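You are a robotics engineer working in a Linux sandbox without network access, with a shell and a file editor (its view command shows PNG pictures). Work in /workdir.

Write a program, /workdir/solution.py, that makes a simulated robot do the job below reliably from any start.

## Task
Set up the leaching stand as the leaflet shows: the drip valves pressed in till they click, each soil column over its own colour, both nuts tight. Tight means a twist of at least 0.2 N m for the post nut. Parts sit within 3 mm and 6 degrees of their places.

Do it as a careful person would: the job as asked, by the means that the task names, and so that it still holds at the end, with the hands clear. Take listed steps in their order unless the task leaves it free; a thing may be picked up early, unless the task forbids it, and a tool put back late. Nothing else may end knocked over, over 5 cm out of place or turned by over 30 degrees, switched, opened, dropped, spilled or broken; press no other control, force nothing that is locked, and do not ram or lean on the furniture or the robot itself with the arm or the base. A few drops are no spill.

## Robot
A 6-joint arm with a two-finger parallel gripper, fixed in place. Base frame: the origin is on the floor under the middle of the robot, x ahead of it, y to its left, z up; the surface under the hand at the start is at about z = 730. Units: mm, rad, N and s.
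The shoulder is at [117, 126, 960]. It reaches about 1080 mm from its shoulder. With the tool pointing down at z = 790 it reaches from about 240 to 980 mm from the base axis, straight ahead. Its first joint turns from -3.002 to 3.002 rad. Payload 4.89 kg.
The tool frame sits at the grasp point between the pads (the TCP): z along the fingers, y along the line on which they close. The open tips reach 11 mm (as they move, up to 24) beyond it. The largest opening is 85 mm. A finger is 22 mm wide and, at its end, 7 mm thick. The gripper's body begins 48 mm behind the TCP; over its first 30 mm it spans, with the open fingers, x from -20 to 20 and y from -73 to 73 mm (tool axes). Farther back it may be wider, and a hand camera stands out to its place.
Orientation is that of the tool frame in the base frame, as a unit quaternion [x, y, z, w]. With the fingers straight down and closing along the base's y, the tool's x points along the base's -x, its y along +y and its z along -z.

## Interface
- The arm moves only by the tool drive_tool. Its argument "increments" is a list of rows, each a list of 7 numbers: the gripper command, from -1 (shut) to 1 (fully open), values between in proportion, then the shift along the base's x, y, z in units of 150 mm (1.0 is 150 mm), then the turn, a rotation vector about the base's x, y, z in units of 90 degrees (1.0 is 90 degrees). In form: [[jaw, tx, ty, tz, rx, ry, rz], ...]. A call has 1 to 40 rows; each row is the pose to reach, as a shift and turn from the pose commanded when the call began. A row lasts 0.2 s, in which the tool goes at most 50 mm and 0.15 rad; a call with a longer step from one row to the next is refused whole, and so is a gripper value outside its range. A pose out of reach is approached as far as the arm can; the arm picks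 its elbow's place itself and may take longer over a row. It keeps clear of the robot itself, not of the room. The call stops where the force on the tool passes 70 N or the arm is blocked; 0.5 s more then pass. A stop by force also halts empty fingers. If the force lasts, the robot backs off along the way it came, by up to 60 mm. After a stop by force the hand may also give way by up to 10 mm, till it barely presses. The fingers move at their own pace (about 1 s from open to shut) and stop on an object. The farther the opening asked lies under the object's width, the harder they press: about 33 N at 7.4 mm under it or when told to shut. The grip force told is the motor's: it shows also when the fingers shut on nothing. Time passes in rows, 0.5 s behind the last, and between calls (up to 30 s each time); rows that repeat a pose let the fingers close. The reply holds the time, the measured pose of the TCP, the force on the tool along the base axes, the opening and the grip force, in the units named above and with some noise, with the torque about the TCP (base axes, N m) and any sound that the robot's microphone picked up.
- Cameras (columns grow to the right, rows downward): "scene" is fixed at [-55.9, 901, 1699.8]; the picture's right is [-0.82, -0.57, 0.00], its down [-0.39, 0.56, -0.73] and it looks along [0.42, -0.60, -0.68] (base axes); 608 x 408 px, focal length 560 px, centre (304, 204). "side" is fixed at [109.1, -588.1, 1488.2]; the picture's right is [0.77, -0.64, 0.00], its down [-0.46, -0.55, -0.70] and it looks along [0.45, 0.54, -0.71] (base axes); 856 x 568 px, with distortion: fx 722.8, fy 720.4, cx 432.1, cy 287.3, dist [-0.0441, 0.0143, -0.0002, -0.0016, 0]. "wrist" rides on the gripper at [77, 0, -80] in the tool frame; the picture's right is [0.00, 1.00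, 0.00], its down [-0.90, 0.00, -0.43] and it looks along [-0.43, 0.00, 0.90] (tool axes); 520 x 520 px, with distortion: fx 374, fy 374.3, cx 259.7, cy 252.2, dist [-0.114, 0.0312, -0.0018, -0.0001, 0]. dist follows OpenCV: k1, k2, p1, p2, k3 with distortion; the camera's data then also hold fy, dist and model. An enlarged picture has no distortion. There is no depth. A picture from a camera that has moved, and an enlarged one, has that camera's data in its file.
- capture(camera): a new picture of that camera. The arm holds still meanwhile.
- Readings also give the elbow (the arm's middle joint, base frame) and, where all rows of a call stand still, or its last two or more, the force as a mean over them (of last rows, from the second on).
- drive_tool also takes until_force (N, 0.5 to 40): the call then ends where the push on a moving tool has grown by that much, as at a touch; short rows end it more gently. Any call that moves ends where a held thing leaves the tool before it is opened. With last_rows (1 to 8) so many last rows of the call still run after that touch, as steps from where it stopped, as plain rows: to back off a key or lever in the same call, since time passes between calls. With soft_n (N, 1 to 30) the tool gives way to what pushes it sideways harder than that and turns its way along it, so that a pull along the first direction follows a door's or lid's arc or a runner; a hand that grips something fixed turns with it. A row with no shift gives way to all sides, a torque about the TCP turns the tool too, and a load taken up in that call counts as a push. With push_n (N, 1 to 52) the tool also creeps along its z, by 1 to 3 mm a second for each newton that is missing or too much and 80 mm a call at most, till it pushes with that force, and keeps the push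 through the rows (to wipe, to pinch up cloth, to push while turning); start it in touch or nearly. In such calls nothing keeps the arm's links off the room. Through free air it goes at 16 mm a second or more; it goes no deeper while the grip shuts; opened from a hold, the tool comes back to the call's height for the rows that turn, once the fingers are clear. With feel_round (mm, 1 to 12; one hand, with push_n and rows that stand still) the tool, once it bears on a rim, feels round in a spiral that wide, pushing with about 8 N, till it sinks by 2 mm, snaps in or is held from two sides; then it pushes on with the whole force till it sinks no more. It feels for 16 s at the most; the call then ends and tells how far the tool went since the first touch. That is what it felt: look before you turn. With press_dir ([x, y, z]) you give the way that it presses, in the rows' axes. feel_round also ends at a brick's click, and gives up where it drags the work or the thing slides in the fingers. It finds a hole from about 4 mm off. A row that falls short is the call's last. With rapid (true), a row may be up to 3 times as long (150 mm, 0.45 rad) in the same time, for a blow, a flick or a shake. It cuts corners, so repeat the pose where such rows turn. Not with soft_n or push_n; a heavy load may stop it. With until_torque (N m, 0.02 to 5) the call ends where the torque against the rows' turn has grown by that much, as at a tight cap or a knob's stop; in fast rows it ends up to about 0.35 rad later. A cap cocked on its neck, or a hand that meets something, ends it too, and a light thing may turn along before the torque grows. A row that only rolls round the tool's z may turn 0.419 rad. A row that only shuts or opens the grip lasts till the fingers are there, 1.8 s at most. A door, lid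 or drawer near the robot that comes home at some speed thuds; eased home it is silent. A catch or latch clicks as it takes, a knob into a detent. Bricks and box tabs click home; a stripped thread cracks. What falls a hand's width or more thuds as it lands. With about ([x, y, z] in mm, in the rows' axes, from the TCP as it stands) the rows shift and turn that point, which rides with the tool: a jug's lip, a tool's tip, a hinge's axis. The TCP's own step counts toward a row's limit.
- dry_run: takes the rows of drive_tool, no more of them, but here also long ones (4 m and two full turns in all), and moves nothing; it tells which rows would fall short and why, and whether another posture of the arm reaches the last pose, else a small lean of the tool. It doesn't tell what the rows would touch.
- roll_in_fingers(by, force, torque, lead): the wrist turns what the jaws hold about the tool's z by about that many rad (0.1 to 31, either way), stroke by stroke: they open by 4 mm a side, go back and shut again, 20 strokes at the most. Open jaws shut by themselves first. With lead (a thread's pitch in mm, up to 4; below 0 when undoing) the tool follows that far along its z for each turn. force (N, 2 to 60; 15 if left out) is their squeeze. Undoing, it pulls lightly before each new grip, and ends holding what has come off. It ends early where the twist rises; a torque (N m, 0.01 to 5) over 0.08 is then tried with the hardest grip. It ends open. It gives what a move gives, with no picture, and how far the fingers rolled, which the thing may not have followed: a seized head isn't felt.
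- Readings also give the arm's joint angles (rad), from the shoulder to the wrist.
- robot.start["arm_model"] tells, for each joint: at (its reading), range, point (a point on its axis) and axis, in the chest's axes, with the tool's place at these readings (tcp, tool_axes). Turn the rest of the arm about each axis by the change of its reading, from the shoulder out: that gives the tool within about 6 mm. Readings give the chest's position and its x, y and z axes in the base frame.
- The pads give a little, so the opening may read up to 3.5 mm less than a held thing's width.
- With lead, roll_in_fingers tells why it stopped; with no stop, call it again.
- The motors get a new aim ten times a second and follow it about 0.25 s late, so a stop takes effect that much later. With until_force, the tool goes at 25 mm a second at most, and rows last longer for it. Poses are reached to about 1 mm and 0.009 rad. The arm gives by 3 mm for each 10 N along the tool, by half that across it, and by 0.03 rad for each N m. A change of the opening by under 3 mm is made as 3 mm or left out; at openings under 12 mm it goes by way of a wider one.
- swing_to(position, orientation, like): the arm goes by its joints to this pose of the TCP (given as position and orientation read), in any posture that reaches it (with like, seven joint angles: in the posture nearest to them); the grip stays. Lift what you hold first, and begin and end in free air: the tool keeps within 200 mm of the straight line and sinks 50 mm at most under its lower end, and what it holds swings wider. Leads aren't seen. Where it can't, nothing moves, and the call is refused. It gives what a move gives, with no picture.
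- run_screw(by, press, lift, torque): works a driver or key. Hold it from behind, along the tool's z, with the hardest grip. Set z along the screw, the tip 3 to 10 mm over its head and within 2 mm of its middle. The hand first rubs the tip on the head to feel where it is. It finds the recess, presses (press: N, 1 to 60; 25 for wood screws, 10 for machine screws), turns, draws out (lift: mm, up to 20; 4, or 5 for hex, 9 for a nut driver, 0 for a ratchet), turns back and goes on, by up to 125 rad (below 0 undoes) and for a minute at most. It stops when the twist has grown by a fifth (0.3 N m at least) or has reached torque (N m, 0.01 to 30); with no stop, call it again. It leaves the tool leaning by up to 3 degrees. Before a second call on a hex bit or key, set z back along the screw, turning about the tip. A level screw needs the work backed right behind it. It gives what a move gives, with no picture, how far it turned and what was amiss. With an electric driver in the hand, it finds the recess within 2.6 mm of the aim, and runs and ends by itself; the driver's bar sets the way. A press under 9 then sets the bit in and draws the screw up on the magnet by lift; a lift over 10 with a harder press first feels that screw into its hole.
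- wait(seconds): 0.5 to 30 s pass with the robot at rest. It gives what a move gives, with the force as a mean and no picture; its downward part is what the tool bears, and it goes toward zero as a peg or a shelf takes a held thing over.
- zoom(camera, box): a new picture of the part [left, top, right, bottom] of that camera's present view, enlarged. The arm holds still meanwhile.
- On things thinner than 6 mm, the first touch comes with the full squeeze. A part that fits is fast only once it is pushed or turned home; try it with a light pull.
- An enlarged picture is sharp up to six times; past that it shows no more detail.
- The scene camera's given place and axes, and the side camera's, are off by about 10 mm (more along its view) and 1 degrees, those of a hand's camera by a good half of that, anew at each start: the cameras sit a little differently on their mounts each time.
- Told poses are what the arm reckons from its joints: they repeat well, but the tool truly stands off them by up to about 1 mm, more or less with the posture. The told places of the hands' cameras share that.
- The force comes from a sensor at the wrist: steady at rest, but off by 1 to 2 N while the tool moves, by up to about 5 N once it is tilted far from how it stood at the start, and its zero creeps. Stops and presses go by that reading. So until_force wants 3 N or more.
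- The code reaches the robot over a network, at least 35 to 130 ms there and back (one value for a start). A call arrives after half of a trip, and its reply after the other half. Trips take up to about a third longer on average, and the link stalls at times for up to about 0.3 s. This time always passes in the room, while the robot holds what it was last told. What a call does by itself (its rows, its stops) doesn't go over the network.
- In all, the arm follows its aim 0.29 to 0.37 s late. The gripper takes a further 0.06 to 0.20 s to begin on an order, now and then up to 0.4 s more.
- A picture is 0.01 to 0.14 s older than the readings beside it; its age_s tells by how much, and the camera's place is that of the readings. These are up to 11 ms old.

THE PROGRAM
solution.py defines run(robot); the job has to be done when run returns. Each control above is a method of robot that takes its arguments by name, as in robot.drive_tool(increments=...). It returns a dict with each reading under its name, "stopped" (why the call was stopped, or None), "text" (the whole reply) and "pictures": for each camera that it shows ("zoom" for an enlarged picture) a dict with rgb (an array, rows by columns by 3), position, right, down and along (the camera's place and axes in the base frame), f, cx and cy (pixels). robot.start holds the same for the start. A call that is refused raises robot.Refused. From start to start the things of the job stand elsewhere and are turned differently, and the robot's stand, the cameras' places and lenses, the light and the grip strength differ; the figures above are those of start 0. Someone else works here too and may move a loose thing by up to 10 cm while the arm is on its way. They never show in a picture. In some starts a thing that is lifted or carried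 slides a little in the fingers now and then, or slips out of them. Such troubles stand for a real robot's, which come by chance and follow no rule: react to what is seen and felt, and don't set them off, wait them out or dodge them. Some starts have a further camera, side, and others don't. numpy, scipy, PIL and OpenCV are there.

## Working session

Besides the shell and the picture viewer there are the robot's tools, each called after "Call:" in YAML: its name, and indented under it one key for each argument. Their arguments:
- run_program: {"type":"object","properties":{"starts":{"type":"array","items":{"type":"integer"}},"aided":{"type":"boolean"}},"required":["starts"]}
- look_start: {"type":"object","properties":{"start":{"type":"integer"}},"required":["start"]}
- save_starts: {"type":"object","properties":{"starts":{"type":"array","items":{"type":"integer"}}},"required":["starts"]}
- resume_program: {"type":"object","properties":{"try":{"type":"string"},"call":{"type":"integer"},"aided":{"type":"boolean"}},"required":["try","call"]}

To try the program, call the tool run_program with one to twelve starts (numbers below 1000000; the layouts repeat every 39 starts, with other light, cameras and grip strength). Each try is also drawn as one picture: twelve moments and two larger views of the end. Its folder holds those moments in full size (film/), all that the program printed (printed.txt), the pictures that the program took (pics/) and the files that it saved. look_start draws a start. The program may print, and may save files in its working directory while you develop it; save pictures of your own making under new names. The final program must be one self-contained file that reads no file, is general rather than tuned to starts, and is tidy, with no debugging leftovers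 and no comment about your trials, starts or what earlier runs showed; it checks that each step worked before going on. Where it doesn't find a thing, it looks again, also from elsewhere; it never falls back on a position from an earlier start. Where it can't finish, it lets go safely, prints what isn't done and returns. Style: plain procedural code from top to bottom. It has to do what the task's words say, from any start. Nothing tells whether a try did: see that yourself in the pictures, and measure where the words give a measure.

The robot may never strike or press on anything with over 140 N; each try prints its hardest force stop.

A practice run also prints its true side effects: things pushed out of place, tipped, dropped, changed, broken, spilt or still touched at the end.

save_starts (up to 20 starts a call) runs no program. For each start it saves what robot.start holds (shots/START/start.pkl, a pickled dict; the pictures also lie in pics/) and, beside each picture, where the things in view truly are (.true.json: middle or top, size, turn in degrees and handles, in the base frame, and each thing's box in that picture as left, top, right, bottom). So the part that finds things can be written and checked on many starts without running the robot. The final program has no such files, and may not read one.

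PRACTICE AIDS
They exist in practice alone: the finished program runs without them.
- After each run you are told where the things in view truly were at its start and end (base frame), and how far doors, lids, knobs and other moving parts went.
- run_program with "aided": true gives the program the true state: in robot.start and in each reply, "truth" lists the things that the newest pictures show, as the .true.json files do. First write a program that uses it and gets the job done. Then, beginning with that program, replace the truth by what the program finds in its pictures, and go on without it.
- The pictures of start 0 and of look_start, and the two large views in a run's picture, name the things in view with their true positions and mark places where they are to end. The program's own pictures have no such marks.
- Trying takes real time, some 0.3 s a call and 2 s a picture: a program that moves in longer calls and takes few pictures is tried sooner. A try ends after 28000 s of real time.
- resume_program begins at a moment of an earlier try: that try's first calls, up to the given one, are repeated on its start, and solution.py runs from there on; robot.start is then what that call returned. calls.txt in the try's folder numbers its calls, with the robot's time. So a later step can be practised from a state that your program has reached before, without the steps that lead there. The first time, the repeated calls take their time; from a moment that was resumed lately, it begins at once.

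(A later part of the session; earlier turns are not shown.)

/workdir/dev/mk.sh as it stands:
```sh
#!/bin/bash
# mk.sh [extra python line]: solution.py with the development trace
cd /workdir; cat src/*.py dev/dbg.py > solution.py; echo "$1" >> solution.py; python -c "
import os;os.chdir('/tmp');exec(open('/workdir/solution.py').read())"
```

Call:
run_program:
  starts: [36,37,38,146,120,136,137,140,141,142]
  aided: false

```text
start 36: the program ran to its end; ended at 2974 s after 1295 calls; force stops 0; side effects: none; picture: runs/040_start36/film.png
truly, at the start (base frame, mm): leaching stand middle [730.0, 59.0, 807.0], turned -89.0 degrees; collecting vial middle [594.0, 182.0, 745.0], turned -2.0 degrees; collecting vial middle [609.0, 280.0, 765.0], turned -4.0 degrees; collecting vial middle [599.0, 342.0, 765.0], turned -180.0 degrees; collecting vial middle [823.0, 264.0, 745.0], turned -88.0 degrees; valve bar middle [784.0, 350.0, 745.0], turned 0.0 degrees; guide bar middle [632.0, 433.0, 750.0], turned -2.0 degrees; red soil column middle [810.0, -360.0, 772.0], turned -105.0 degrees; reservoir cup middle [634.0, -163.0, 758.0], turned -140.0 degrees; yellow soil column middle [809.0, -152.0, 772.0], turned -44.0 degrees; reservoir cup middle [670.0, -246.0, 758.0], turned 169.0 degrees; green soil column middle [579.0, -179.0, 779.0], turned 158.0 degrees; reservoir cup middle [460.0, -184.0, 747.0], turned -90.0 degrees; blue soil column middle [792.0, -243.0, 779.0], turned -119.0 degrees; reservoir cup middle [714.0, -368.0, 758.0], turned -105.0 degrees; drip valve middle [511.0, -292.0, 748.0], turned 114.0 degrees
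truly, at the end (base frame, mm): leaching stand middle [730.0, 59.0, 807.0], turned -90.0 degrees; collecting vial middle [731.0, -23.0, 766.0], turned 16.0 degrees; collecting vial middle [731.0, 31.0, 766.0], turned -82.0 degrees; collecting vial middle [730.0, 141.0, 766.0], turned 111.0 degrees; collecting vial middle [730.0, 87.0, 766.0], turned -29.0 degrees; valve bar middle [730.0, 60.0, 808.0], turned 90.0 degrees; guide bar middle [730.0, 59.0, 869.0], turned -90.0 degrees; red soil column middle [730.0, 142.0, 873.0], turned 35.0 degrees; reservoir cup middle [730.0, 142.0, 925.0], turned 31.0 degrees; yellow soil column middle [730.0, 88.0, 873.0], turned -134.0 degrees; reservoir cup middle [731.0, 32.0, 925.0], turned -20.0 degrees; green soil column middle [730.0, 32.0, 873.0], turned 159.0 degrees; reservoir cup middle [731.0, 88.0, 925.0], turned 165.0 degrees; blue soil column middle [731.0, -23.0, 873.0], turned -154.0 degrees; reservoir cup middle [731.0, -23.0, 925.0], turned 45.0 degrees; drip valve middle [730.0, 32.0, 819.0], turned -179.0 degrees
The stand is set up.

start 37: the program ran to its end; ended at 2962 s after 1342 calls; force stops 0; side effects: none; picture: runs/040_start37/film.png
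truly, at the start (base frame, mm): leaching stand middle [693.0, 110.0, 807.0], turned 154.0 degrees; collecting vial middle [886.0, 421.0, 745.0], turned 94.0 degrees; collecting vial middle [659.0, 335.0, 765.0], turned 126.0 degrees; collecting vial middle [559.0, 362.0, 765.0], turned -146.0 degrees; collecting vial middle [836.0, 337.0, 765.0], turned 16.0 degrees; valve bar middle [691.0, 464.0, 751.0], turned 4.0 degrees; guide bar middle [687.0, 534.0, 750.0], turned 4.0 degrees; red soil column middle [788.0, -150.0, 779.0], turned 14.0 degrees; reservoir cup middle [565.0, -303.0, 747.0], turned -6.0 degrees; yellow soil column middle [546.0, -149.0, 772.0], turned -140.0 degrees; reservoir cup middle [557.0, -47.0, 758.0], turned -6.0 degrees; green soil column middle [563.0, -96.0, 779.0], turned 143.0 degrees; reservoir cup middle [626.0, -259.0, 758.0], turned 103.0 degrees; blue soil column middle [659.0, 8.0, 742.0], turned -169.0 degrees; reservoir cup middle [863.0, -269.0, 750.0], turned -121.0 degrees; drip valve middle [636.0, -89.0, 748.0], turned -93.0 degrees
truly, at the end (base frame, mm): leaching stand middle [694.0, 109.0, 807.0], turned 154.0 degrees; collecting vial middle [620.0, 146.0, 766.0], turned -117.0 degrees; collecting vial middle [768.0, 73.0, 766.0], turned 10.0 degrees; collecting vial middle [719.0, 98.0, 766.0], turned -162.0 degrees; collecting vial middle [669.0, 121.0, 766.0], turned 10.0 degrees; valve bar middle [693.0, 110.0, 808.0], turned -26.0 degrees; guide bar middle [694.0, 109.0, 870.0], turned 154.0 degrees; red soil column middle [767.0, 72.0, 873.0], turned 8.0 degrees; reservoir cup middle [620.0, 146.0, 925.0], turned 139.0 degrees; yellow soil column middle [718.0, 97.0, 873.0], turned 38.0 degrees; reservoir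 cup middle [669.0, 121.0, 925.0], turned -12.0 degrees; green soil column middle [669.0, 121.0, 873.0], turned 133.0 degrees; reservoir cup middle [768.0, 72.0, 925.0], turned 97.0 degrees; blue soil column middle [619.0, 146.0, 873.0], turned 139.0 degrees; reservoir cup middle [718.0, 97.0, 925.0], turned 52.0 degrees; drip valve middle [718.0, 97.0, 819.0], turned 124.0 degrees
The stand is set up.

start 38: the program ran to its end; ended at 2848 s after 1274 calls; force stops 0; side effects: none; picture: runs/040_start38/film.png
truly, at the start (base frame, mm): leaching stand middle [647.0, 145.0, 807.0], turned 25.0 degrees; collecting vial middle [504.0, 353.0, 765.0], turned 28.0 degrees; collecting vial middle [593.0, 356.0, 765.0], turned 91.0 degrees; collecting vial middle [777.0, 290.0, 765.0], turned -92.0 degrees; collecting vial middle [741.0, 348.0, 765.0], turned 47.0 degrees; valve bar middle [659.0, 417.0, 751.0], turned -8.0 degrees; guide bar middle [669.0, 486.0, 750.0], turned -8.0 degrees; red soil column middle [498.0, -327.0, 772.0], turned -130.0 degrees; reservoir cup middle [712.0, -111.0, 758.0], turned -158.0 degrees; yellow soil column middle [808.0, -231.0, 772.0], turned 34.0 degrees; reservoir cup middle [680.0, -171.0, 758.0], turned -90.0 degrees; green soil column middle [534.0, -221.0, 779.0], turned -92.0 degrees; reservoir cup middle [680.0, -229.0, 758.0], turned -90.0 degrees; blue soil column middle [637.0, -102.0, 779.0], turned 2.0 degrees; reservoir cup middle [680.0, -287.0, 758.0], turned -90.0 degrees; drip valve middle [592.0, -62.0, 741.0], turned 45.0 degrees
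truly, at the end (base frame, mm): leaching stand middle [647.0, 145.0, 807.0], turned 25.0 degrees; collecting vial middle [622.0, 133.0, 766.0], turned 4.0 degrees; collecting vial middle [722.0, 180.0, 766.0], turned -44.0 degrees; collecting vial middle [573.0, 110.0, 766.0], turned -88.0 degrees; collecting vial middle [672.0, 157.0, 766.0], turned 21.0 degrees; valve bar middle [647.0, 145.0, 808.0], turned -155.0 degrees; guide bar middle [646.0, 145.0, 870.0], turned -155.0 degrees; red soil column middle [572.0, 110.0, 873.0], turned -75.0 degrees; reservoir cup middle [623.0, 134.0, 925.0], turned -103.0 degrees; yellow soil column middle [622.0, 133.0, 873.0], turned 89.0 degrees; reservoir cup middle [672.0, 157.0, 925.0], turned 5.0 degrees; green soil column middle [672.0, 157.0, 873.0], turned 143.0 degrees; reservoir cup middle [722.0, 180.0, 925.0], turned 145.0 degrees; blue soil column middle [722.0, 180.0, 873.0], turned 57.0 degrees; reservoir cup middle [573.0, 110.0, 925.0], turned -75.0 degrees; drip valve middle [622.0, 133.0, 819.0], turned -141.0 degrees
The stand is set up.

start 146: the program ran to its end; ended at 3079 s after 1279 calls; force stops 0; side effects: none; picture: runs/040_start146/film.png
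truly, at the start (base frame, mm): leaching stand middle [735.0, 51.0, 807.0], turned -161.0 degrees; collecting vial middle [711.0, 342.0, 765.0], turned 153.0 degrees; collecting vial middle [792.0, 335.0, 765.0], turned -171.0 degrees; collecting vial middle [855.0, 284.0, 765.0], turned -106.0 degrees; collecting vial middle [852.0, 329.0, 765.0], turned -96.0 degrees; valve bar middle [901.0, 398.0, 745.0], turned -15.0 degrees; guide bar middle [764.0, 496.0, 750.0], turned -6.0 degrees; red soil column middle [951.0, -188.0, 742.0], turned 90.0 degrees; reservoir cup middle [770.0, -119.0, 758.0], turned -102.0 degrees; yellow soil column middle [864.0, -311.0, 779.0], turned 70.0 degrees; reservoir cup middle [780.0, -171.0, 758.0], turned -90.0 degrees; green soil column middle [659.0, -291.0, 779.0], turned -115.0 degrees; reservoir cup middle [780.0, -229.0, 758.0], turned -90.0 degrees; blue soil column middle [890.0, -124.0, 779.0], turned 53.0 degrees; reservoir cup middle [780.0, -287.0, 758.0], turned -90.0 degrees; drip valve middle [896.0, -244.0, 748.0], turned -22.0 degrees
truly, at the end (base frame, mm): leaching stand middle [735.0, 51.0, 807.0], turned -161.0 degrees; collecting vial middle [762.0, 60.0, 766.0], turned 171.0 degrees; collecting vial middle [814.0, 77.0, 766.0], turned 57.0 degrees; collecting vial middle [709.0, 42.0, 766.0], turned -58.0 degrees; collecting vial middle [657.0, 25.0, 766.0], turned -97.0 degrees; valve bar middle [736.0, 51.0, 808.0], turned 19.0 degrees; guide bar middle [736.0, 51.0, 870.0], turned -162.0 degrees; red soil column middle [814.0, 77.0, 873.0], turned 173.0 degrees; reservoir cup middle [657.0, 25.0, 925.0], turned -114.0 degrees; yellow soil column middle [761.0, 60.0, 873.0], turned 133.0 degrees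; reservoir cup middle [709.0, 43.0, 925.0], turned -61.0 degrees; green soil column middle [709.0, 43.0, 873.0], turned 54.0 degrees; reservoir cup middle [814.0, 77.0, 925.0], turned -142.0 degrees; blue soil column middle [657.0, 25.0, 873.0], turned 41.0 degrees; reservoir cup middle [761.0, 60.0, 925.0], turned 78.0 degrees; drip valve middle [709.0, 43.0, 819.0], turned 157.0 degrees
The stand is set up.

start 120: the program ran to its end; ended at 2653 s after 1195 calls; force stops 0; side effects: none; picture: runs/040_start120/film.png
truly, at the start (base frame, mm): leaching stand middle [643.0, 12.0, 807.0], turned 169.0 degrees; collecting vial middle [650.0, 219.0, 765.0], turned 11.0 degrees; collecting vial middle [458.0, 200.0, 744.0], turned 95.0 degrees; collecting vial middle [702.0, 221.0, 765.0], turned -70.0 degrees; collecting vial middle [576.0, 182.0, 765.0], turned 80.0 degrees; valve bar middle [644.0, 322.0, 751.0], turned 6.0 degrees; guide bar middle [637.0, 392.0, 750.0], turned 6.0 degrees; red soil column middle [739.0, -173.0, 772.0], turned -74.0 degrees; reservoir cup middle [777.0, -463.0, 747.0], turned 177.0 degrees; yellow soil column middle [790.0, -197.0, 779.0], turned -114.0 degrees; reservoir cup middle [657.0, -300.0, 758.0], turned -163.0 degrees; green soil column middle [604.0, -189.0, 779.0], turned 18.0 degrees; reservoir cup middle [589.0, -414.0, 758.0], turned -163.0 degrees; blue soil column middle [645.0, -381.0, 779.0], turned -165.0 degrees; reservoir cup middle [704.0, -400.0, 758.0], turned -49.0 degrees; drip valve middle [522.0, -303.0, 748.0], turned 6.0 degrees
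truly, at the end (base frame, mm): leaching stand middle [643.0, 12.0, 807.0], turned 169.0 degrees; collecting vial middle [724.0, -4.0, 766.0], turned -150.0 degrees; collecting vial middle [563.0, 27.0, 766.0], turned 169.0 degrees; collecting vial middle [670.0, 7.0, 766.0], turned 69.0 degrees; collecting vial middle [616.0, 17.0, 766.0], turned -141.0 degrees; valve bar middle [643.0, 12.0, 808.0], turned -11.0 degrees; guide bar middle [643.0, 12.0, 869.0], turned -11.0 degrees; red soil column middle [725.0, -4.0, 873.0], turned -135.0 degrees; reservoir cup middle [562.0, 28.0, 925.0], turned -66.0 degrees; yellow soil column middle [671.0, 7.0, 873.0], turned -175.0 degrees; reservoir cup middle [617.0, 17.0, 925.0], turned -45.0 degrees; green soil column middle [616.0, 17.0, 873.0], turned 137.0 degrees; reservoir cup middle [725.0, -4.0, 925.0], turned 106.0 degrees; blue soil column middle [562.0, 28.0, 873.0], turned 134.0 degrees; reservoir cup middle [670.0, 7.0, 925.0], turned -110.0 degrees; drip valve middle [670.0, 7.0, 819.0], turned 155.0 degrees
The stand is set up.

start 136: the program ran to its end; ended at 1918 s after 1120 calls; force stops 0; side effects: none; picture: runs/040_start136/film.png
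truly, at the start (base frame, mm): leaching stand middle [654.0, 63.0, 807.0], turned 158.0 degrees; collecting vial middle [607.0, 324.0, 765.0], turned -168.0 degrees; collecting vial middle [779.0, 248.0, 744.0], turned 169.0 degrees; collecting vial middle [827.0, 357.0, 744.0], turned 104.0 degrees; collecting vial middle [731.0, 312.0, 765.0], turned 168.0 degrees; valve bar middle [648.0, 431.0, 751.0], turned -2.0 degrees; guide bar middle [650.0, 501.0, 750.0], turned -2.0 degrees; red soil column middle [595.0, -251.0, 779.0], turned 132.0 degrees; reservoir cup middle [844.0, -159.0, 748.0], turned -94.0 degrees; yellow soil column middle [809.0, -206.0, 772.0], turned -110.0 degrees; reservoir cup middle [670.0, -121.0, 758.0], turned 22.0 degrees; green soil column middle [736.0, -153.0, 779.0], turned -27.0 degrees; reservoir cup middle [655.0, -298.0, 758.0], turned -31.0 degrees; blue soil column middle [595.0, -87.0, 779.0], turned -113.0 degrees; reservoir cup middle [556.0, -312.0, 758.0], turned 86.0 degrees; drip valve middle [543.0, -71.0, 741.0], turned 137.0 degrees
truly, at the end (base frame, mm): leaching stand middle [654.0, 63.0, 807.0], turned 158.0 degrees; collecting vial middle [629.0, 74.0, 766.0], turned -173.0 degrees; collecting vial middle [731.0, 32.0, 766.0], turned 84.0 degrees; collecting vial middle [939.0, 363.0, 745.0], turned 85.0 degrees; collecting vial middle [680.0, 53.0, 766.0], turned 157.0 degrees; valve bar middle [648.0, 431.0, 751.0], turned -2.0 degrees; guide bar middle [650.0, 501.0, 750.0], turned -2.0 degrees; red soil column middle [595.0, -251.0, 779.0], turned 132.0 degrees; reservoir cup middle [844.0, -159.0, 748.0], turned -94.0 degrees; yellow soil column middle [809.0, -206.0, 772.0], turned -110.0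 degrees; reservoir cup middle [670.0, -121.0, 758.0], turned 22.0 degrees; green soil column middle [736.0, -153.0, 779.0], turned -27.0 degrees; reservoir cup middle [655.0, -298.0, 758.0], turned -31.0 degrees; blue soil column middle [595.0, -87.0, 779.0], turned -113.0 degrees; reservoir cup middle [556.0, -312.0, 758.0], turned 86.0 degrees; drip valve middle [543.0, -71.0, 741.0], turned 137.0 degrees
Stopped: a vial wasn't found. Not fitted: vial, valve bar, valve, valve, valve, valve, guide bar, nut, nut, column, column, column, column, cup, cup, cup, cup.

start 137: the program ran to its end; ended at 1894 s after 1228 calls; force stops 0; side effects: none; picture: runs/040_start137/film.png
truly, at the start (base frame, mm): leaching stand middle [535.0, 86.0, 807.0], turned 47.0 degrees; collecting vial middle [547.0, 290.0, 765.0], turned -123.0 degrees; collecting vial middle [613.0, 366.0, 765.0], turned 164.0 degrees; collecting vial middle [488.0, 236.0, 744.0], turned -1.0 degrees; collecting vial middle [701.0, 312.0, 765.0], turned 106.0 degrees; valve bar middle [554.0, 423.0, 751.0], turned 1.0 degrees; guide bar middle [552.0, 493.0, 750.0], turned 1.0 degrees; red soil column middle [708.0, -88.0, 772.0], turned 44.0 degrees; reservoir cup middle [458.0, -231.0, 758.0], turned -152.0 degrees; yellow soil column middle [544.0, -217.0, 779.0], turned -82.0 degrees; reservoir cup middle [611.0, -151.0, 758.0], turned -138.0 degrees; green soil column middle [674.0, -308.0, 779.0], turned 8.0 degrees; reservoir cup middle [412.0, -130.0, 758.0], turned -16.0 degrees; blue soil column middle [480.0, -101.0, 779.0], turned 108.0 degrees; reservoir cup middle [556.0, -291.0, 758.0], turned -164.0 degrees; drip valve middle [491.0, -373.0, 740.0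], turned 71.0 degrees
truly, at the end (base frame, mm): leaching stand middle [535.0, 86.0, 807.0], turned 47.0 degrees; collecting vial middle [516.0, 66.0, 766.0], turned -127.0 degrees; collecting vial middle [554.0, 106.0, 766.0], turned 161.0 degrees; collecting vial middle [591.0, 146.0, 766.0], turned 123.0 degrees; collecting vial middle [732.0, 307.0, 759.0], turned 138.0 degrees; valve bar middle [554.0, 423.0, 751.0], turned 1.0 degrees; guide bar middle [552.0, 493.0, 750.0], turned 1.0 degrees; red soil column middle [708.0, -88.0, 772.0], turned 44.0 degrees; reservoir cup middle [458.0, -231.0, 758.0], turned -152.0 degrees; yellow soil column middle [544.0, -217.0, 779.0], turned -82.0 degrees; reservoir cup middle [611.0, -151.0, 758.0], turned -138.0 degrees; green soil column middle [674.0, -308.0, 779.0], turned 8.0 degrees; reservoir cup middle [412.0, -130.0, 758.0], turned -16.0 degrees; blue soil column middle [480.0, -101.0, 779.0], turned 108.0 degrees; reservoir cup middle [556.0, -291.0, 758.0], turned -164.0 degrees; drip valve middle [491.0, -373.0, 740.0], turned 71.0 degrees
Stopped: a vial wasn't found. Not fitted: vial, valve bar, valve, valve, valve, valve, guide bar, nut, nut, column, column, column, column, cup, cup, cup, cup.

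start 140: the program ran to its end; ended at 4481 s after 2274 calls; force stops 0; side effects: none; picture: runs/040_start140/film.png
truly, at the start (base frame, mm): leaching stand middle [597.0, 147.0, 807.0], turned 13.0 degrees; collecting vial middle [618.0, 334.0, 765.0], turned -29.0 degrees; collecting vial middle [675.0, 356.0, 765.0], turned -76.0 degrees; collecting vial middle [457.0, 297.0, 744.0], turned -12.0 degrees; collecting vial middle [756.0, 279.0, 758.0], turned 104.0 degrees; valve bar middle [602.0, 458.0, 751.0], turned -4.0 degrees; guide bar middle [607.0, 528.0, 750.0], turned -4.0 degrees; red soil column middle [727.0, -190.0, 779.0], turned 97.0 degrees; reservoir cup middle [585.0, -115.0, 758.0], turned -127.0 degrees; yellow soil column middle [745.0, -85.0, 779.0], turned -119.0 degrees; reservoir cup middle [501.0, -300.0, 758.0], turned 88.0 degrees; green soil column middle [612.0, -174.0, 779.0], turned 131.0 degrees; reservoir cup middle [727.0, -356.0, 748.0], turned -1.0 degrees; blue soil column middle [731.0, -134.0, 779.0], turned 41.0 degrees; reservoir cup middle [497.0, -228.0, 758.0], turned 29.0 degrees; drip valve middle [454.0, -109.0, 748.0], turned -11.0 degrees
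truly, at the end (base frame, mm): leaching stand middle [596.0, 147.0, 807.0], turned 13.0 degrees; collecting vial middle [570.0, 140.0, 766.0], turned 13.0 degrees; collecting vial middle [517.0, 128.0, 766.0], turned -43.0 degrees; collecting vial middle [676.0, 165.0, 766.0], turned -92.0 degrees; collecting vial middle [623.0, 153.0, 766.0], turned 148.0 degrees; valve bar middle [596.0, 147.0, 808.0], turned -167.0 degrees; guide bar middle [596.0, 147.0, 869.0], turned -167.0 degrees; red soil column middle [515.0, 128.0, 873.0], turned -22.0 degrees; reservoir cup middle [570.0, 141.0, 925.0], turned -164.0 degrees; yellow soil column middle [569.0, 141.0, 873.0], turned -17.0 degrees; reservoir cup middle [516.0, 128.0, 925.0], turned -149.0 degrees; green soil column middle [623.0, 152.0, 873.0], turned 64.0 degrees; reservoir cup middle [677.0, 165.0, 909.0], turned 38.0 degrees; blue soil column middle [676.0, 166.0, 873.0], turned -175.0 degrees; reservoir cup middle [623.0, 153.0, 925.0], turned -28.0 degrees; drip valve middle [569.0, 140.0, 819.0], turned -84.0 degrees
Stopped: a cup wasn't found. Not fitted: cup.

start 141: the program ran to its end; ended at 3023 s after 1320 calls; force stops 0; side effects: none; picture: runs/040_start141/film.png
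truly, at the start (base frame, mm): leaching stand middle [517.0, 42.0, 807.0], turned -51.0 degrees; collecting vial middle [495.0, 244.0, 765.0], turned 49.0 degrees; collecting vial middle [567.0, 302.0, 765.0], turned 156.0 degrees; collecting vial middle [392.0, 202.0, 745.0], turned -9.0 degrees; collecting vial middle [624.0, 297.0, 765.0], turned 100.0 degrees; valve bar middle [561.0, 376.0, 751.0], turned -1.0 degrees; guide bar middle [563.0, 446.0, 750.0], turned -1.0 degrees; red soil column middle [644.0, -299.0, 779.0], turned 10.0 degrees; reservoir cup middle [475.0, -380.0, 750.0], turned 100.0 degrees; yellow soil column middle [607.0, -145.0, 779.0], turned -166.0 degrees; reservoir cup middle [558.0, -212.0, 758.0], turned 135.0 degrees; green soil column middle [668.0, -412.0, 742.0], turned 7.0 degrees; reservoir cup middle [586.0, -269.0, 758.0], turned -88.0 degrees; blue soil column middle [439.0, -252.0, 779.0], turned -105.0 degrees; reservoir cup middle [588.0, -327.0, 758.0], turned -88.0 degrees; drip valve middle [682.0, -229.0, 748.0], turned 139.0 degrees
truly, at the end (base frame, mm): leaching stand middle [516.0, 42.0, 807.0], turned -51.0 degrees; collecting vial middle [499.0, 63.0, 766.0], turned -113.0 degrees; collecting vial middle [534.0, 20.0, 766.0], turned -95.0 degrees; collecting vial middle [465.0, 106.0, 766.0], turned -98.0 degrees; collecting vial middle [569.0, -23.0, 766.0], turned -151.0 degrees; valve bar middle [516.0, 42.0, 808.0], turned -51.0 degrees; guide bar middle [516.0, 42.0, 870.0], turned 129.0 degrees; red soil column middle [464.0, 105.0, 873.0], turned 149.0 degrees; reservoir cup middle [569.0, -23.0, 925.0], turned -163.0 degrees; yellow soil column middle [499.0, 63.0, 873.0], turned -7.0 degrees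; reservoir cup middle [499.0, 63.0, 925.0], turned 96.0 degrees; green soil column middle [534.0, 20.0, 873.0], turned -137.0 degrees; reservoir cup middle [464.0, 105.0, 925.0], turned 101.0 degrees; blue soil column middle [568.0, -22.0, 873.0], turned 24.0 degrees; reservoir cup middle [534.0, 21.0, 925.0], turned 51.0 degrees; drip valve middle [568.0, -23.0, 819.0], turned -6.0 degrees
The stand is set up.

start 142: the program ran to its end; ended at 2992 s after 1296 calls; force stops 2, the hardest at 70 N; side effects: none; picture: runs/040_start142/film.png
truly, at the start (base frame, mm): leaching stand middle [629.0, 0.0, 807.0], turned 83.0 degrees; collecting vial middle [774.0, 168.0, 744.0], turned -178.0 degrees; collecting vial middle [602.0, 216.0, 765.0], turned -59.0 degrees; collecting vial middle [627.0, 357.0, 765.0], turned 106.0 degrees; collecting vial middle [702.0, 172.0, 744.0], turned -12.0 degrees; valve bar middle [518.0, 222.0, 744.0], turned 96.0 degrees; guide bar middle [656.0, 411.0, 750.0], turned -1.0 degrees; red soil column middle [787.0, -396.0, 779.0], turned -120.0 degrees; reservoir cup middle [691.0, -217.0, 758.0], turned 110.0 degrees; yellow soil column middle [579.0, -337.0, 779.0], turned -109.0 degrees; reservoir cup middle [508.0, -193.0, 758.0], turned 94.0 degrees; green soil column middle [598.0, -405.0, 779.0], turned 54.0 degrees; reservoir cup middle [567.0, -272.0, 758.0], turned -55.0 degrees; blue soil column middle [740.0, -479.0, 742.0], turned 180.0 degrees; reservoir cup middle [680.0, -387.0, 758.0], turned -90.0 degrees; drip valve middle [634.0, -329.0, 748.0], turned -25.0 degrees
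truly, at the end (base frame, mm): leaching stand middle [629.0, 0.0, 807.0], turned 83.0 degrees; collecting vial middle [619.0, -82.0, 766.0], turned -114.0 degrees; collecting vial middle [625.0, -28.0, 766.0], turned 173.0 degrees; collecting vial middle [633.0, 28.0, 766.0], turned -21.0 degrees; collecting vial middle [639.0, 82.0, 766.0], turned -112.0 degrees; valve bar middle [629.0, 0.0, 808.0], turned -97.0 degrees; guide bar middle [629.0, 0.0, 870.0], turned -97.0 degrees; red soil column middle [619.0, -81.0, 873.0], turned 103.0 degrees; reservoir cup middle [640.0, 82.0, 925.0], turned -38.0 degrees; yellow soil column middle [626.0, -27.0, 873.0], turned -86.0 degrees; reservoir cup middle [633.0, 28.0, 925.0], turned -53.0 degrees; green soil column middle [632.0, 27.0, 873.0], turned -104.0 degrees; reservoir cup middle [626.0, -27.0, 925.0], turned -22.0 degrees; blue soil column middle [639.0, 82.0, 873.0], turned -162.0 degrees; reservoir cup middle [619.0, -81.0, 925.0], turned 123.0 degrees; drip valve middle [639.0, 82.0, 819.0], turned -11.0 degrees
The stand is set up.
```

View /workdir/runs/040_start136/film.png

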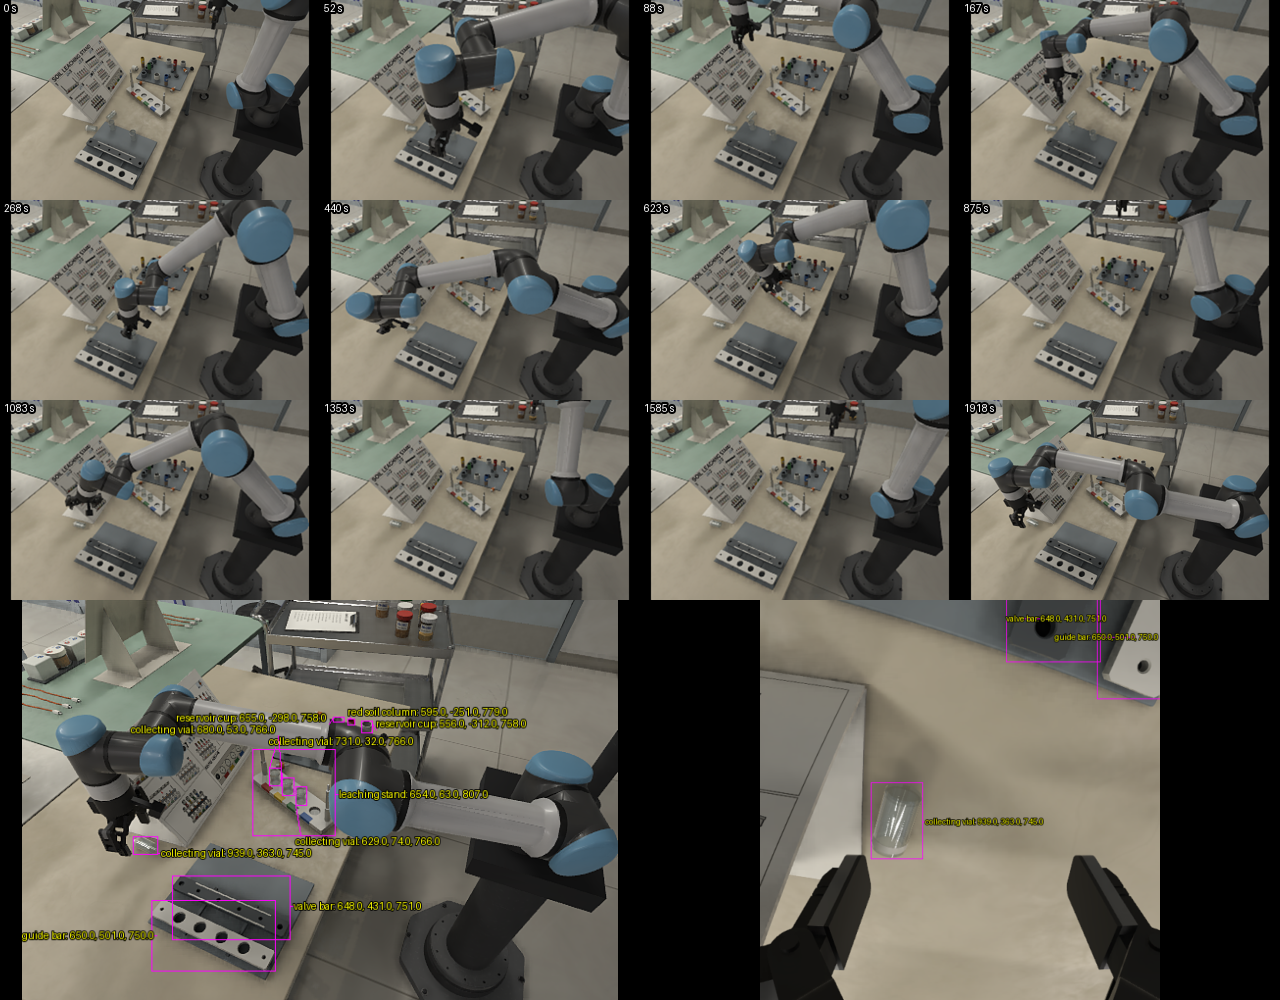

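View /workdir/runs/040_start137/film.png

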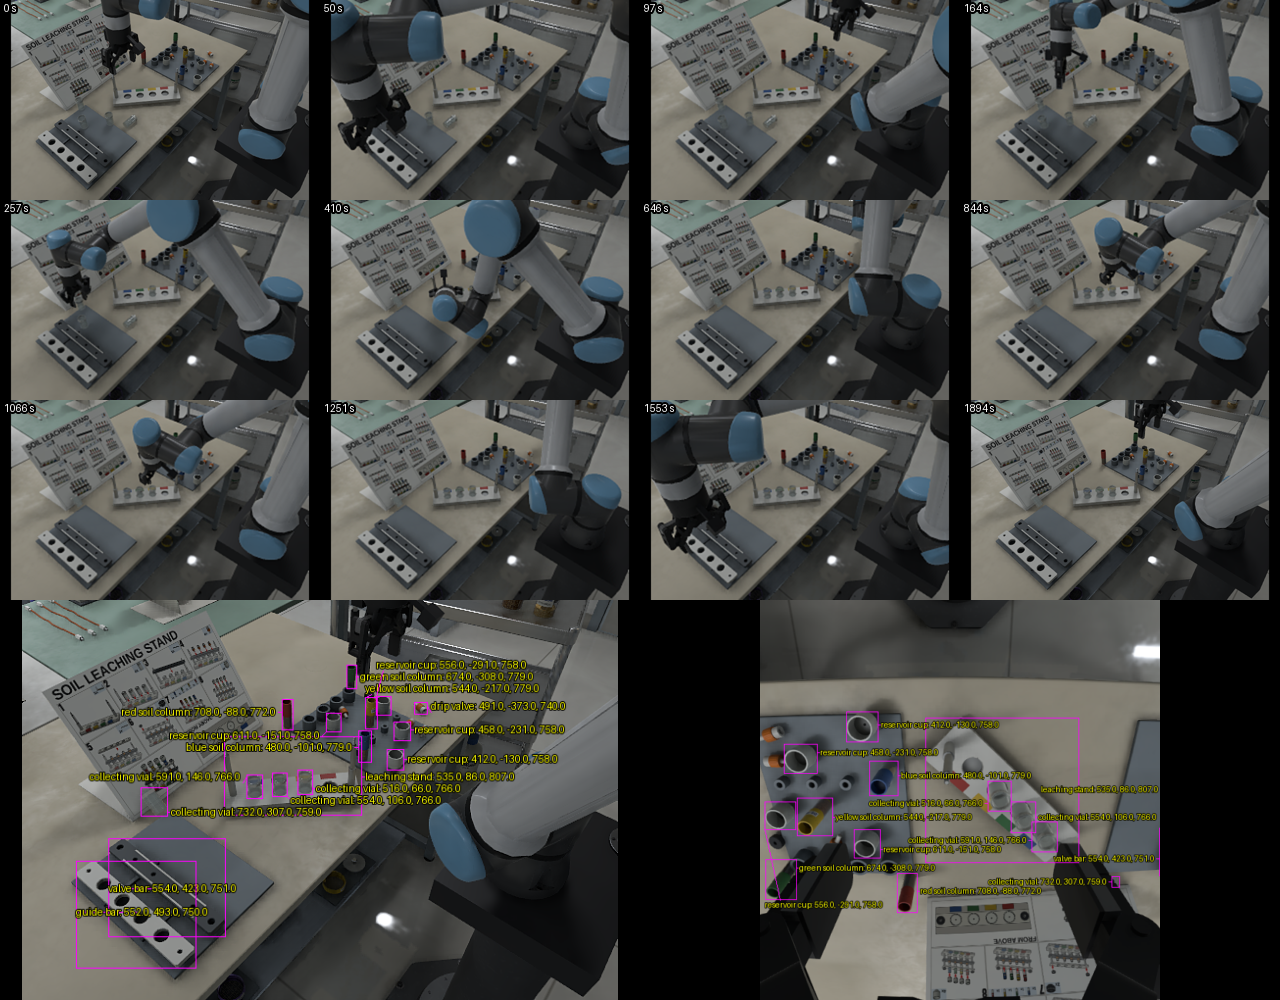

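View /workdir/runs/040_start140/film.png

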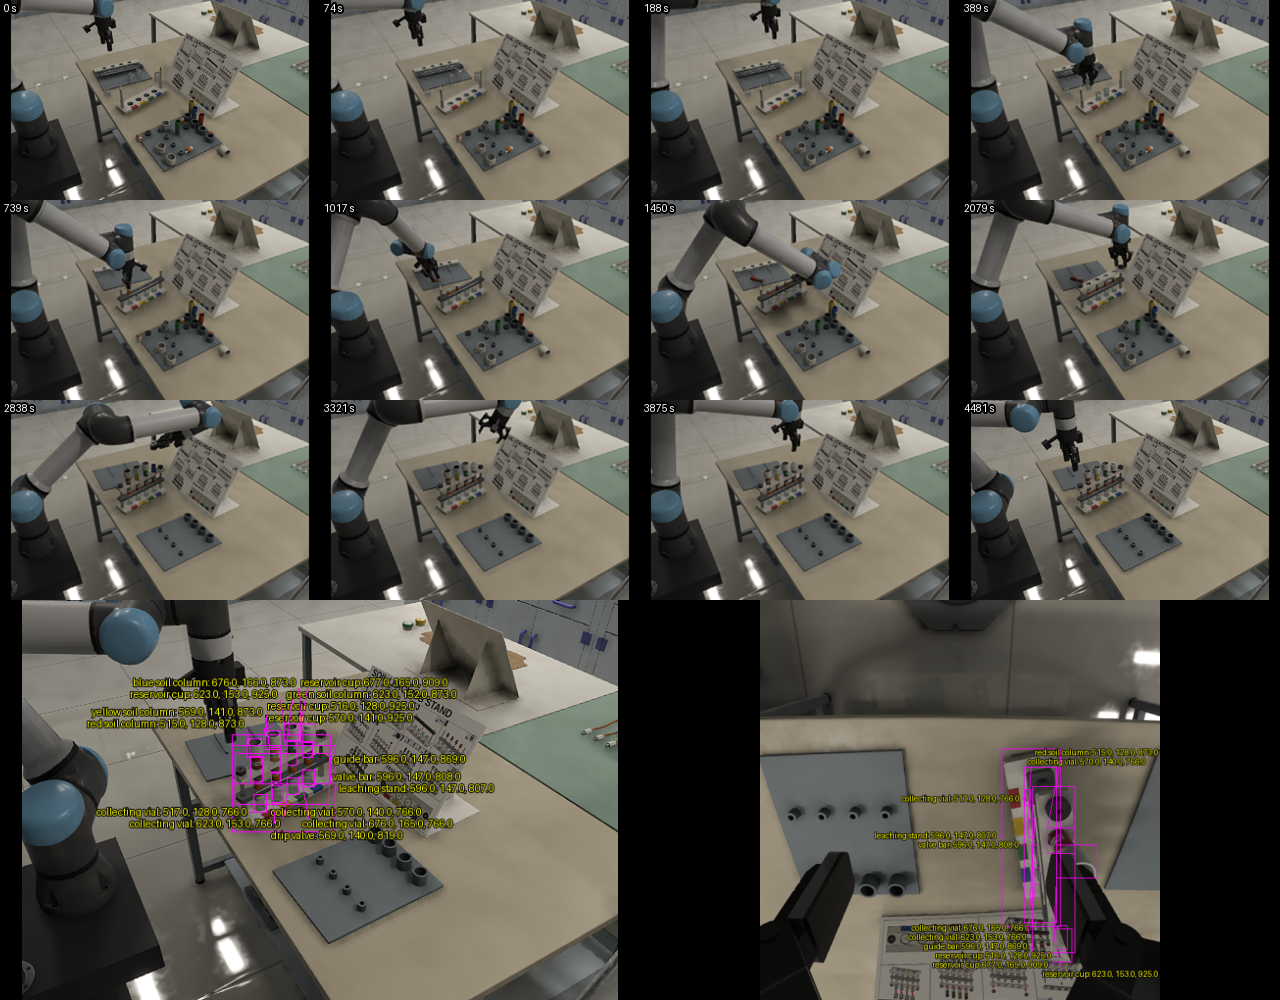

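```bash
cd /workdir; ls runs/040_start136; ls runs/040_start136/pics | head; ls runs/040_start136/pics | wc -l; head -5 runs/040_start136/calls.txt | cut -c1-250; cat dev/dbg.py; cat dev/res.sh dev/tr.sh dev/rv.py; df -h . | tail -1
```

```text
calls.txt
film
film.png
pics
printed.txt
solution.py
000_scene.json
000_scene.png
000_side.json
000_side.png
000_wrist.json
000_wrist.png
003_zoom.json
003_zoom.png
007_zoom.json
007_zoom.png
784
1 3.2 s drive_tool
2 4.3 s drive_tool
3 4.3 s zoom
4 6.3 s drive_tool
5 7.4 s drive_tool


# ---- development trace
import time as _t, pickle as _pk, traceback as _tb
np.set_printoptions(precision=1,suppress=True,linewidth=200)
_D={'n':0,'t':0,'truth':None,'depth':0,'last':None,'views':0}
_log=open('trace.txt','w')
def _P(*a): print('%4d %5.0f'%(_D['n'],_D['t']),'  '*_D['depth'],*a,file=_log,flush=True)
def _s(x):
    if isinstance(x,dict) and 'kind' in x: return '<%s %s ax%s m%.2f s%.2f%s>'%(x['kind'],middle(x),np.round(x['R'][:,2]*100).astype(int),x.get('merit',0),x.get('support',0),_tr(x))
    if isinstance(x,dict) and 'robot' in x: return ''
    if isinstance(x,dict) and 'opening' in x: return '{c%.1f p%s tilt%d o%d}'%(x['cost'],x['p'],tool_tilt(x['R'])/DEG,x['opening'])
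    if isinstance(x,(list,dict)): return '[%d]'%len(x)
    if isinstance(x,(float,np.floating)): return '%.1f'%x
    return str(x)
def _tr(x):
    T=_D['truth']
    if not T: return ''
    T=T['things'] if isinstance(T,dict) else T
    c=[np.array(t['centre'])-middle(x) for t in T if t['name'].endswith(x['kind']) and 'centre' in t]
    if not c or x['kind'] not in KIT: return ''
    d=min(c,key=length)
    return ' T%s'%d if length(d)<30 else ' T-'
_note=note
def note(rig,reply):
    _note(rig,reply); _D['rig']=rig
    if reply is not rig['robot'].start: _D['n']+=1
    _D['t']=reply['t']; _D['truth']=reply.get('truth') or _D['truth']
    extra=[l for l in reply['text'].split('\n') if l and not l.startswith(('chest','elbow','joint','orientation','t:','position','contact_force','ft_torque','width','grasp_force','mean force','truth','stops so far','hardest press'))]
    extra=[('stop' if 'as much as was asked' in l else l[:170]) for l in extra if 'pics/' not in l]
    if extra and not reply['pictures']: _P('   .',rig['p'],'F',rig['force'],'w',rig['width'],' | '.join(extra))
    _D['end']=[l for l in reply['text'].split('\n') if l.startswith('hardest press')] or _D.get('end')
    if 'heard: snap' in reply['text']: _P('   before',_D['last'],_D['end'])
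    _D['last']=(rig['p'],rig['force'])
    return reply
def _wrap(name,pre=False):
    f=globals()[name]
    def g(*a,**k):
        if pre: _P(name,*[_s(x) for x in a]); _D['depth']+=1
        try: r=f(*a,**k)
        finally: _D['depth']-=pre
        if not pre or r is not None: _P(name,*([] if pre else [_s(x) for x in a]),'->',_s(r))
        return r
    globals()[name]=g
for _n in ('fit_one','pick','thread_bar','put_down','insert','push','shift_aside','make_room','press_valve','tighten_nut','finish_seat','survey','search_near','relocate_stand','review'): _wrap(_n,True)
_confirm=confirm
def confirm(rig,part,views):
    r=_confirm(rig,part,views)
    if len(views)==2 or not r: _P('confirm',_s(r) if r else 'LOST '+_s(part))
    return r
_lower=lower
def lower(rig,p,force):
    r=_lower(rig,p,force)
    if r>2.5: _P('lower short %.1f'%r,p)
    return r
_lift=lift
def lift(rig,h):
    r=_lift(rig,h)
    if not r: _P('LIFT FAILED')
    return r
_settle=settle
def settle(rig,p,R):
    r=_settle(rig,p,R)
    if not r: _P('SETTLE FAILED',p,rig['p'])
    return r
_las=look_at_seat
def look_at_seat(rig,kind,x):
    r=_las(rig,kind,x); _P('seat',kind,x,*((r['p']-seat_of(rig['stand'],kind,x)['p'],'tilt %.1f s%.2f'%(tilt_of(r['R'])/DEG,r['support']),_tr(r)) if r else ('EMPTY',))); return r
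def _strip(o):
    if isinstance(o,dict): return {k:_strip(v) for k,v in o.items() if k not in('robot','tones','unexplained','uncovered') and not(k=='shape' and o['kind']!='fingers')}
    if isinstance(o,list): return [_strip(v) for v in o]
    return o
_look=look
def look(rig,target,half):
    v=_look(rig,target,half); d=_strip(v); d['rgb']=cv2.imencode('.png',v['rgb'])[1] if _SAVE else None
    _pk.dump(dict(view=d,rig=_strip(rig),truth=_D['truth']),open('v%04d.pkl'%_D['n'],'wb')); return v
_travel=travel
def travel(rig,p,R):
    r=_travel(rig,p,R)
    if not r: _P('TRAVEL FAILED',rig['p'],p,tool_tilt(R)/DEG)
    return r
_fit=fit
def fit(thing,views,*a,**k):
    r=_fit(thing,views,*a,**k); who=_tb.extract_stack(limit=2)[0].name
    if who in('seat_shift','relocate_stand') or who=='still_there' and (r['support']<.35 or length(middle(r)-middle(thing))>1.5) or who=='follow_mats' and length(r['p']-thing['p'])>2: _P(' fit',thing['kind'],'d',middle(r)-middle(thing),'rot',spin_of(r['R']@thing['R'].T)/DEG,'s%.2f'%r['support'])
    return r
_lal=look_at_load
def look_at_load(rig):
    h=rig['held']; r=_lal(rig); g=rig['held']; T=_tr(carried(rig))
    _P('load d',middle(g)-middle(h),'rot %.1f'%(spin_of(g['R']@h['R'].T)[1]/DEG),'s%.2f'%g['support'],T); return r
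_stock=take_stock
def take_stock(rig,views,least):
    t0=_t.time(); _D['depth']+=1; old=[middle(x) for x in rig['loose']]; _stock(rig,views,least)
    for x in rig['loose']:
        if all(length(middle(x)-o)>3 for o in old): _P('new',_s(x))
    _P('missing',missing(rig),'cpu %d'%(_t.time()-t0)); _D['depth']-=1
_ms=measure_stand
def measure_stand(rig):
    _ms(rig); _P('stand',rig['stand']['p'],spin_of(rig['stand']['R'])/DEG,'s%.2f'%rig['stand']['support'],'err',rig['error'][:3],rig['error'][3:]*1000,rig['white'])
_f1=fit_one
def fit_one(rig,kind,w):
    k=(kind,len(rig['filled'])); _D[k]=_D.get(k,0)+1
    if _D[k]>_PATIENCE: raise RuntimeError('dev patience')
    _pk.dump(_strip(rig),open('rig%04d.pkl'%_D['n'],'wb'))
    if kind==_STOP: raise RuntimeError('dev stop')
    return _f1(rig,kind,w)
def _unstrip(o):
    if isinstance(o,dict):
        d={k:_unstrip(v) for k,v in o.items()}
        if d.get('kind') in SHAPES: d['shape']=SHAPES[d['kind']]
        return d
    return [_unstrip(v) for v in o] if isinstance(o,list) else o
_asm=assemble
def assemble(rig):
    global measure_stand,survey
    if _RESUME:
        import base64
        old=_unstrip(_pk.loads(base64.b64decode(_RESUME))); rig.update({k:old[k] for k in old if k not in('p','R','width','force')}); sv=survey
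        rig['robot'].start.setdefault('pictures',{})['wrist']=rig['robot'].capture(camera='wrist')['pictures']['wrist']
        measure_stand=lambda rig:None
        def survey(rig): globals()['survey']=sv
    _asm(rig)
_ds=do_step
def do_step(rig,kind):
    if empty_places(rig,kind): _ds(rig,kind)
_run=run
def run(robot):
    t0=_t.time(); z=robot.zoom
    def zoom(**k):
        r=z(**k); _D['n']+=1; _D['truth']=r.get('truth'); return r
    robot.zoom=zoom
    try: _run(robot)
    except Exception: _P(_tb.format_exc()); print(_tb.format_exc()[-600:])
    print('calls',_D['n'],'sim',_D['t'],'real',int(_t.time()-t0),'cpu',int(_t.process_time()),_D.get('end'))
_SAVE=True; _RESUME=None; _PATIENCE=12; _STOP=None
#!/bin/bash
# res.sh run_start call [extra]: solution.py that resumes from that saved state
/workdir/dev/mk.sh "_RESUME='$(base64 -w0 /workdir/runs/$1/rig$(printf %04d $2).pkl)'; $3"
#!/bin/bash
# tr.sh run_start from to [grep -v pattern]: compact trace
awk -v a=$2 -v b=$3 '$1>=a && $1<=b' /workdir/runs/$1/trace.txt | grep -v -E "w [0-9.]+ stops so far: [0-9]+, the hardest at [0-9]+ N$" | sed -E "s/stops so far: [0-9]+, the hardest at [0-9]+ N//" | grep -v -E "${4:-XXXX}" | sed -E 's/^ *([0-9]+) +[0-9]+/\1/; s/confirm +<[^>]*(T->|>) \[[0-9]+\]/confirm/; s/(pick|make_room|shift_aside) +<([a-z ]+)\[[^>]*(T->|>)/\1 \2/; s/ +/ /g; s/\[ /[/g; s/ \]/]/g; s/-?0\.([] ])/0\1/g; s/([[ -])0\./\1./g; s/ T->/>/'
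from lib import *
def unstrip(o):
    if isinstance(o,dict):
        d={k:unstrip(v) if k!='shape' else v for k,v in o.items()}
        if d.get('kind') in SHAPES: d['shape']=SHAPES[d['kind']]
        if 'taken_at' in d and 'width' not in d: d['width']=grip_width(d['kind'])
        if 'taken_at' in d and 'down' not in d and abs(d['p']).max()<200: d['down']=d['R']@d['taken_at'][1].T@-Z
        return d
    if isinstance(o,list): return [unstrip(v) for v in o]
    return o
def RV(run,a,b=None):
    "views of a run between two call numbers, each with rig and truth"
    out=[]
    for f in sorted(glob.glob(f'/workdir/runs/{run}/v*.pkl')):
        n=int(os.path.basename(f)[1:-4])
        if a<=n<=(b or a):
            d=unstrip(pickle.load(open(f,'rb'))); v=d['view']; A=v['told_axes']
            w=make_view(dict(rgb=cv2.imdecode(v['rgb'],1),f=v['f'],cx=v['centre'][0],cy=v['centre'][1],position=v['told_eye'],right=A[:,0],down=A[:,1],along=A[:,2]),d['rig']['error'])
            out.append(dict(w,veils=v['veils'],white=v['white'],rig=d['rig'],truth=d['truth'],n=n))
    return out
def show(views,cols=4,s=0.6,marks=True):
    ims=[]
    for v in views:
        r=v['rig']; T=around(r)+([carried(r)] if r['held'] else []) if marks else []
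        im=overlay(v,T,s,T); cv2.putText(im,str(v['n']),(3,15),0,.5,(0,255,255)); ims.append(im)
    tile(ims,min(cols,len(ims)))
if __name__=='__main__':
    V=[]
    for a in sys.argv[1:]:
        if 'start' in a: run=a
        else: V+=RV(run,*map(int,a.split('-')))
    show(V,int(os.environ.get('C',4)),float(os.environ.get('S',.6)),os.environ.get('M','1')=='1')
def RG(run,n):
    "the last saved state of a run at or before call n"
    f=[f for f in sorted(glob.glob(f'/workdir/runs/{run}/rig*.pkl')) if int(os.path.basename(f)[3:-4])<=n][-1]
    return unstrip(pickle.load(open(f,'rb')))
/dev/vda        252G   14G   68G  17% /
```

```bash
cd /workdir; dev/mk.sh "_STOP='valve bar'; _PATIENCE=6"
```

```text
(no output)
```

Call:
run_program:
  starts: [136,137]
  aided: true

```text
start 136: the program ran to its end; ended at 651 s after 346 calls; force stops 0; side effects: none; picture: runs/041_start136/film.png
truly, at the start (base frame, mm): leaching stand middle [654.0, 63.0, 807.0], turned 158.0 degrees; collecting vial middle [607.0, 324.0, 765.0], turned -168.0 degrees; collecting vial middle [779.0, 248.0, 744.0], turned 169.0 degrees; collecting vial middle [827.0, 357.0, 744.0], turned 104.0 degrees; collecting vial middle [731.0, 312.0, 765.0], turned 168.0 degrees; valve bar middle [648.0, 431.0, 751.0], turned -2.0 degrees; guide bar middle [650.0, 501.0, 750.0], turned -2.0 degrees; red soil column middle [595.0, -251.0, 779.0], turned 132.0 degrees; reservoir cup middle [844.0, -159.0, 748.0], turned -94.0 degrees; yellow soil column middle [809.0, -206.0, 772.0], turned -110.0 degrees; reservoir cup middle [670.0, -121.0, 758.0], turned 22.0 degrees; green soil column middle [736.0, -153.0, 779.0], turned -27.0 degrees; reservoir cup middle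 [655.0, -298.0, 758.0], turned -31.0 degrees; blue soil column middle [595.0, -87.0, 779.0], turned -113.0 degrees; reservoir cup middle [556.0, -312.0, 758.0], turned 86.0 degrees; drip valve middle [543.0, -71.0, 741.0], turned 137.0 degrees
truly, at the end (base frame, mm): leaching stand middle [654.0, 63.0, 807.0], turned 158.0 degrees; collecting vial middle [629.0, 74.0, 766.0], turned -162.0 degrees; collecting vial middle [730.0, 31.0, 766.0], turned -148.0 degrees; collecting vial middle [578.0, 95.0, 766.0], turned 171.0 degrees; collecting vial middle [680.0, 52.0, 766.0], turned 175.0 degrees; valve bar middle [648.0, 431.0, 751.0], turned -2.0 degrees; guide bar middle [650.0, 501.0, 750.0], turned -2.0 degrees; red soil column middle [595.0, -251.0, 779.0], turned 132.0 degrees; reservoir cup middle [844.0, -159.0, 748.0], turned -94.0 degrees; yellow soil column middle [809.0, -206.0, 772.0], turned -110.0 degrees; reservoir cup middle [670.0, -121.0, 758.0], turned 22.0 degrees; green soil column middle [736.0, -153.0, 779.0], turned -27.0 degrees; reservoir cup middle [655.0, -298.0, 758.0], turned -31.0 degrees; blue soil column middle [595.0, -87.0, 779.0], turned -113.0 degrees; reservoir cup middle [556.0, -312.0, 758.0], turned 86.0 degrees; drip valve middle [543.0, -71.0, 741.0], turned 137.0 degrees
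Stopped: dev stop. Not fitted: valve bar, valve, valve, valve, valve, guide bar, nut, nut, column, column, column, column, cup, cup, cup, cup.
calls 346 sim 651.0 real 833 cpu 350 None

start 137: the program ran to its end; ended at 462 s after 289 calls; force stops 0; side effects: none; picture: runs/041_start137/film.png
truly, at the start (base frame, mm): leaching stand middle [535.0, 86.0, 807.0], turned 47.0 degrees; collecting vial middle [547.0, 290.0, 765.0], turned -123.0 degrees; collecting vial middle [613.0, 366.0, 765.0], turned 164.0 degrees; collecting vial middle [488.0, 236.0, 744.0], turned -1.0 degrees; collecting vial middle [701.0, 312.0, 765.0], turned 106.0 degrees; valve bar middle [554.0, 423.0, 751.0], turned 1.0 degrees; guide bar middle [552.0, 493.0, 750.0], turned 1.0 degrees; red soil column middle [708.0, -88.0, 772.0], turned 44.0 degrees; reservoir cup middle [458.0, -231.0, 758.0], turned -152.0 degrees; yellow soil column middle [544.0, -217.0, 779.0], turned -82.0 degrees; reservoir cup middle [611.0, -151.0, 758.0], turned -138.0 degrees; green soil column middle [674.0, -308.0, 779.0], turned 8.0 degrees; reservoir cup middle [412.0, -130.0, 758.0], turned -16.0 degrees; blue soil column middle [480.0, -101.0, 779.0], turned 108.0 degrees; reservoir cup middle [556.0, -291.0, 758.0], turned -164.0 degrees; drip valve middle [491.0, -373.0, 740.0], turned 71.0 degrees
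truly, at the end (base frame, mm): leaching stand middle [535.0, 86.0, 807.0], turned 47.0 degrees; collecting vial middle [554.0, 106.0, 766.0], turned -136.0 degrees; collecting vial middle [479.0, 26.0, 766.0], turned -160.0 degrees; collecting vial middle [592.0, 146.0, 766.0], turned 122.0 degrees; collecting vial middle [516.0, 66.0, 766.0], turned 84.0 degrees; valve bar middle [554.0, 423.0, 751.0], turned 1.0 degrees; guide bar middle [552.0, 493.0, 750.0], turned 1.0 degrees; red soil column middle [708.0, -88.0, 772.0], turned 44.0 degrees; reservoir cup middle [458.0, -231.0, 758.0], turned -152.0 degrees; yellow soil column middle [544.0, -217.0, 779.0], turned -82.0 degrees; reservoir cup middle [611.0, -151.0, 758.0], turned -138.0 degrees; green soil column middle [674.0, -308.0, 779.0], turned 8.0 degrees; reservoir cup middle [412.0, -130.0, 758.0], turned -16.0 degrees; blue soil column middle [480.0, -101.0, 779.0], turned 108.0 degrees; reservoir cup middle [556.0, -291.0, 758.0], turned -164.0 degrees; drip valve middle [491.0, -373.0, 740.0], turned 71.0 degrees
Stopped: dev stop. Not fitted: valve bar, valve, valve, valve, valve, guide bar, nut, nut, column, column, column, column, cup, cup, cup, cup.
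calls 289 sim 462.2 real 454 cpu 110 None
```

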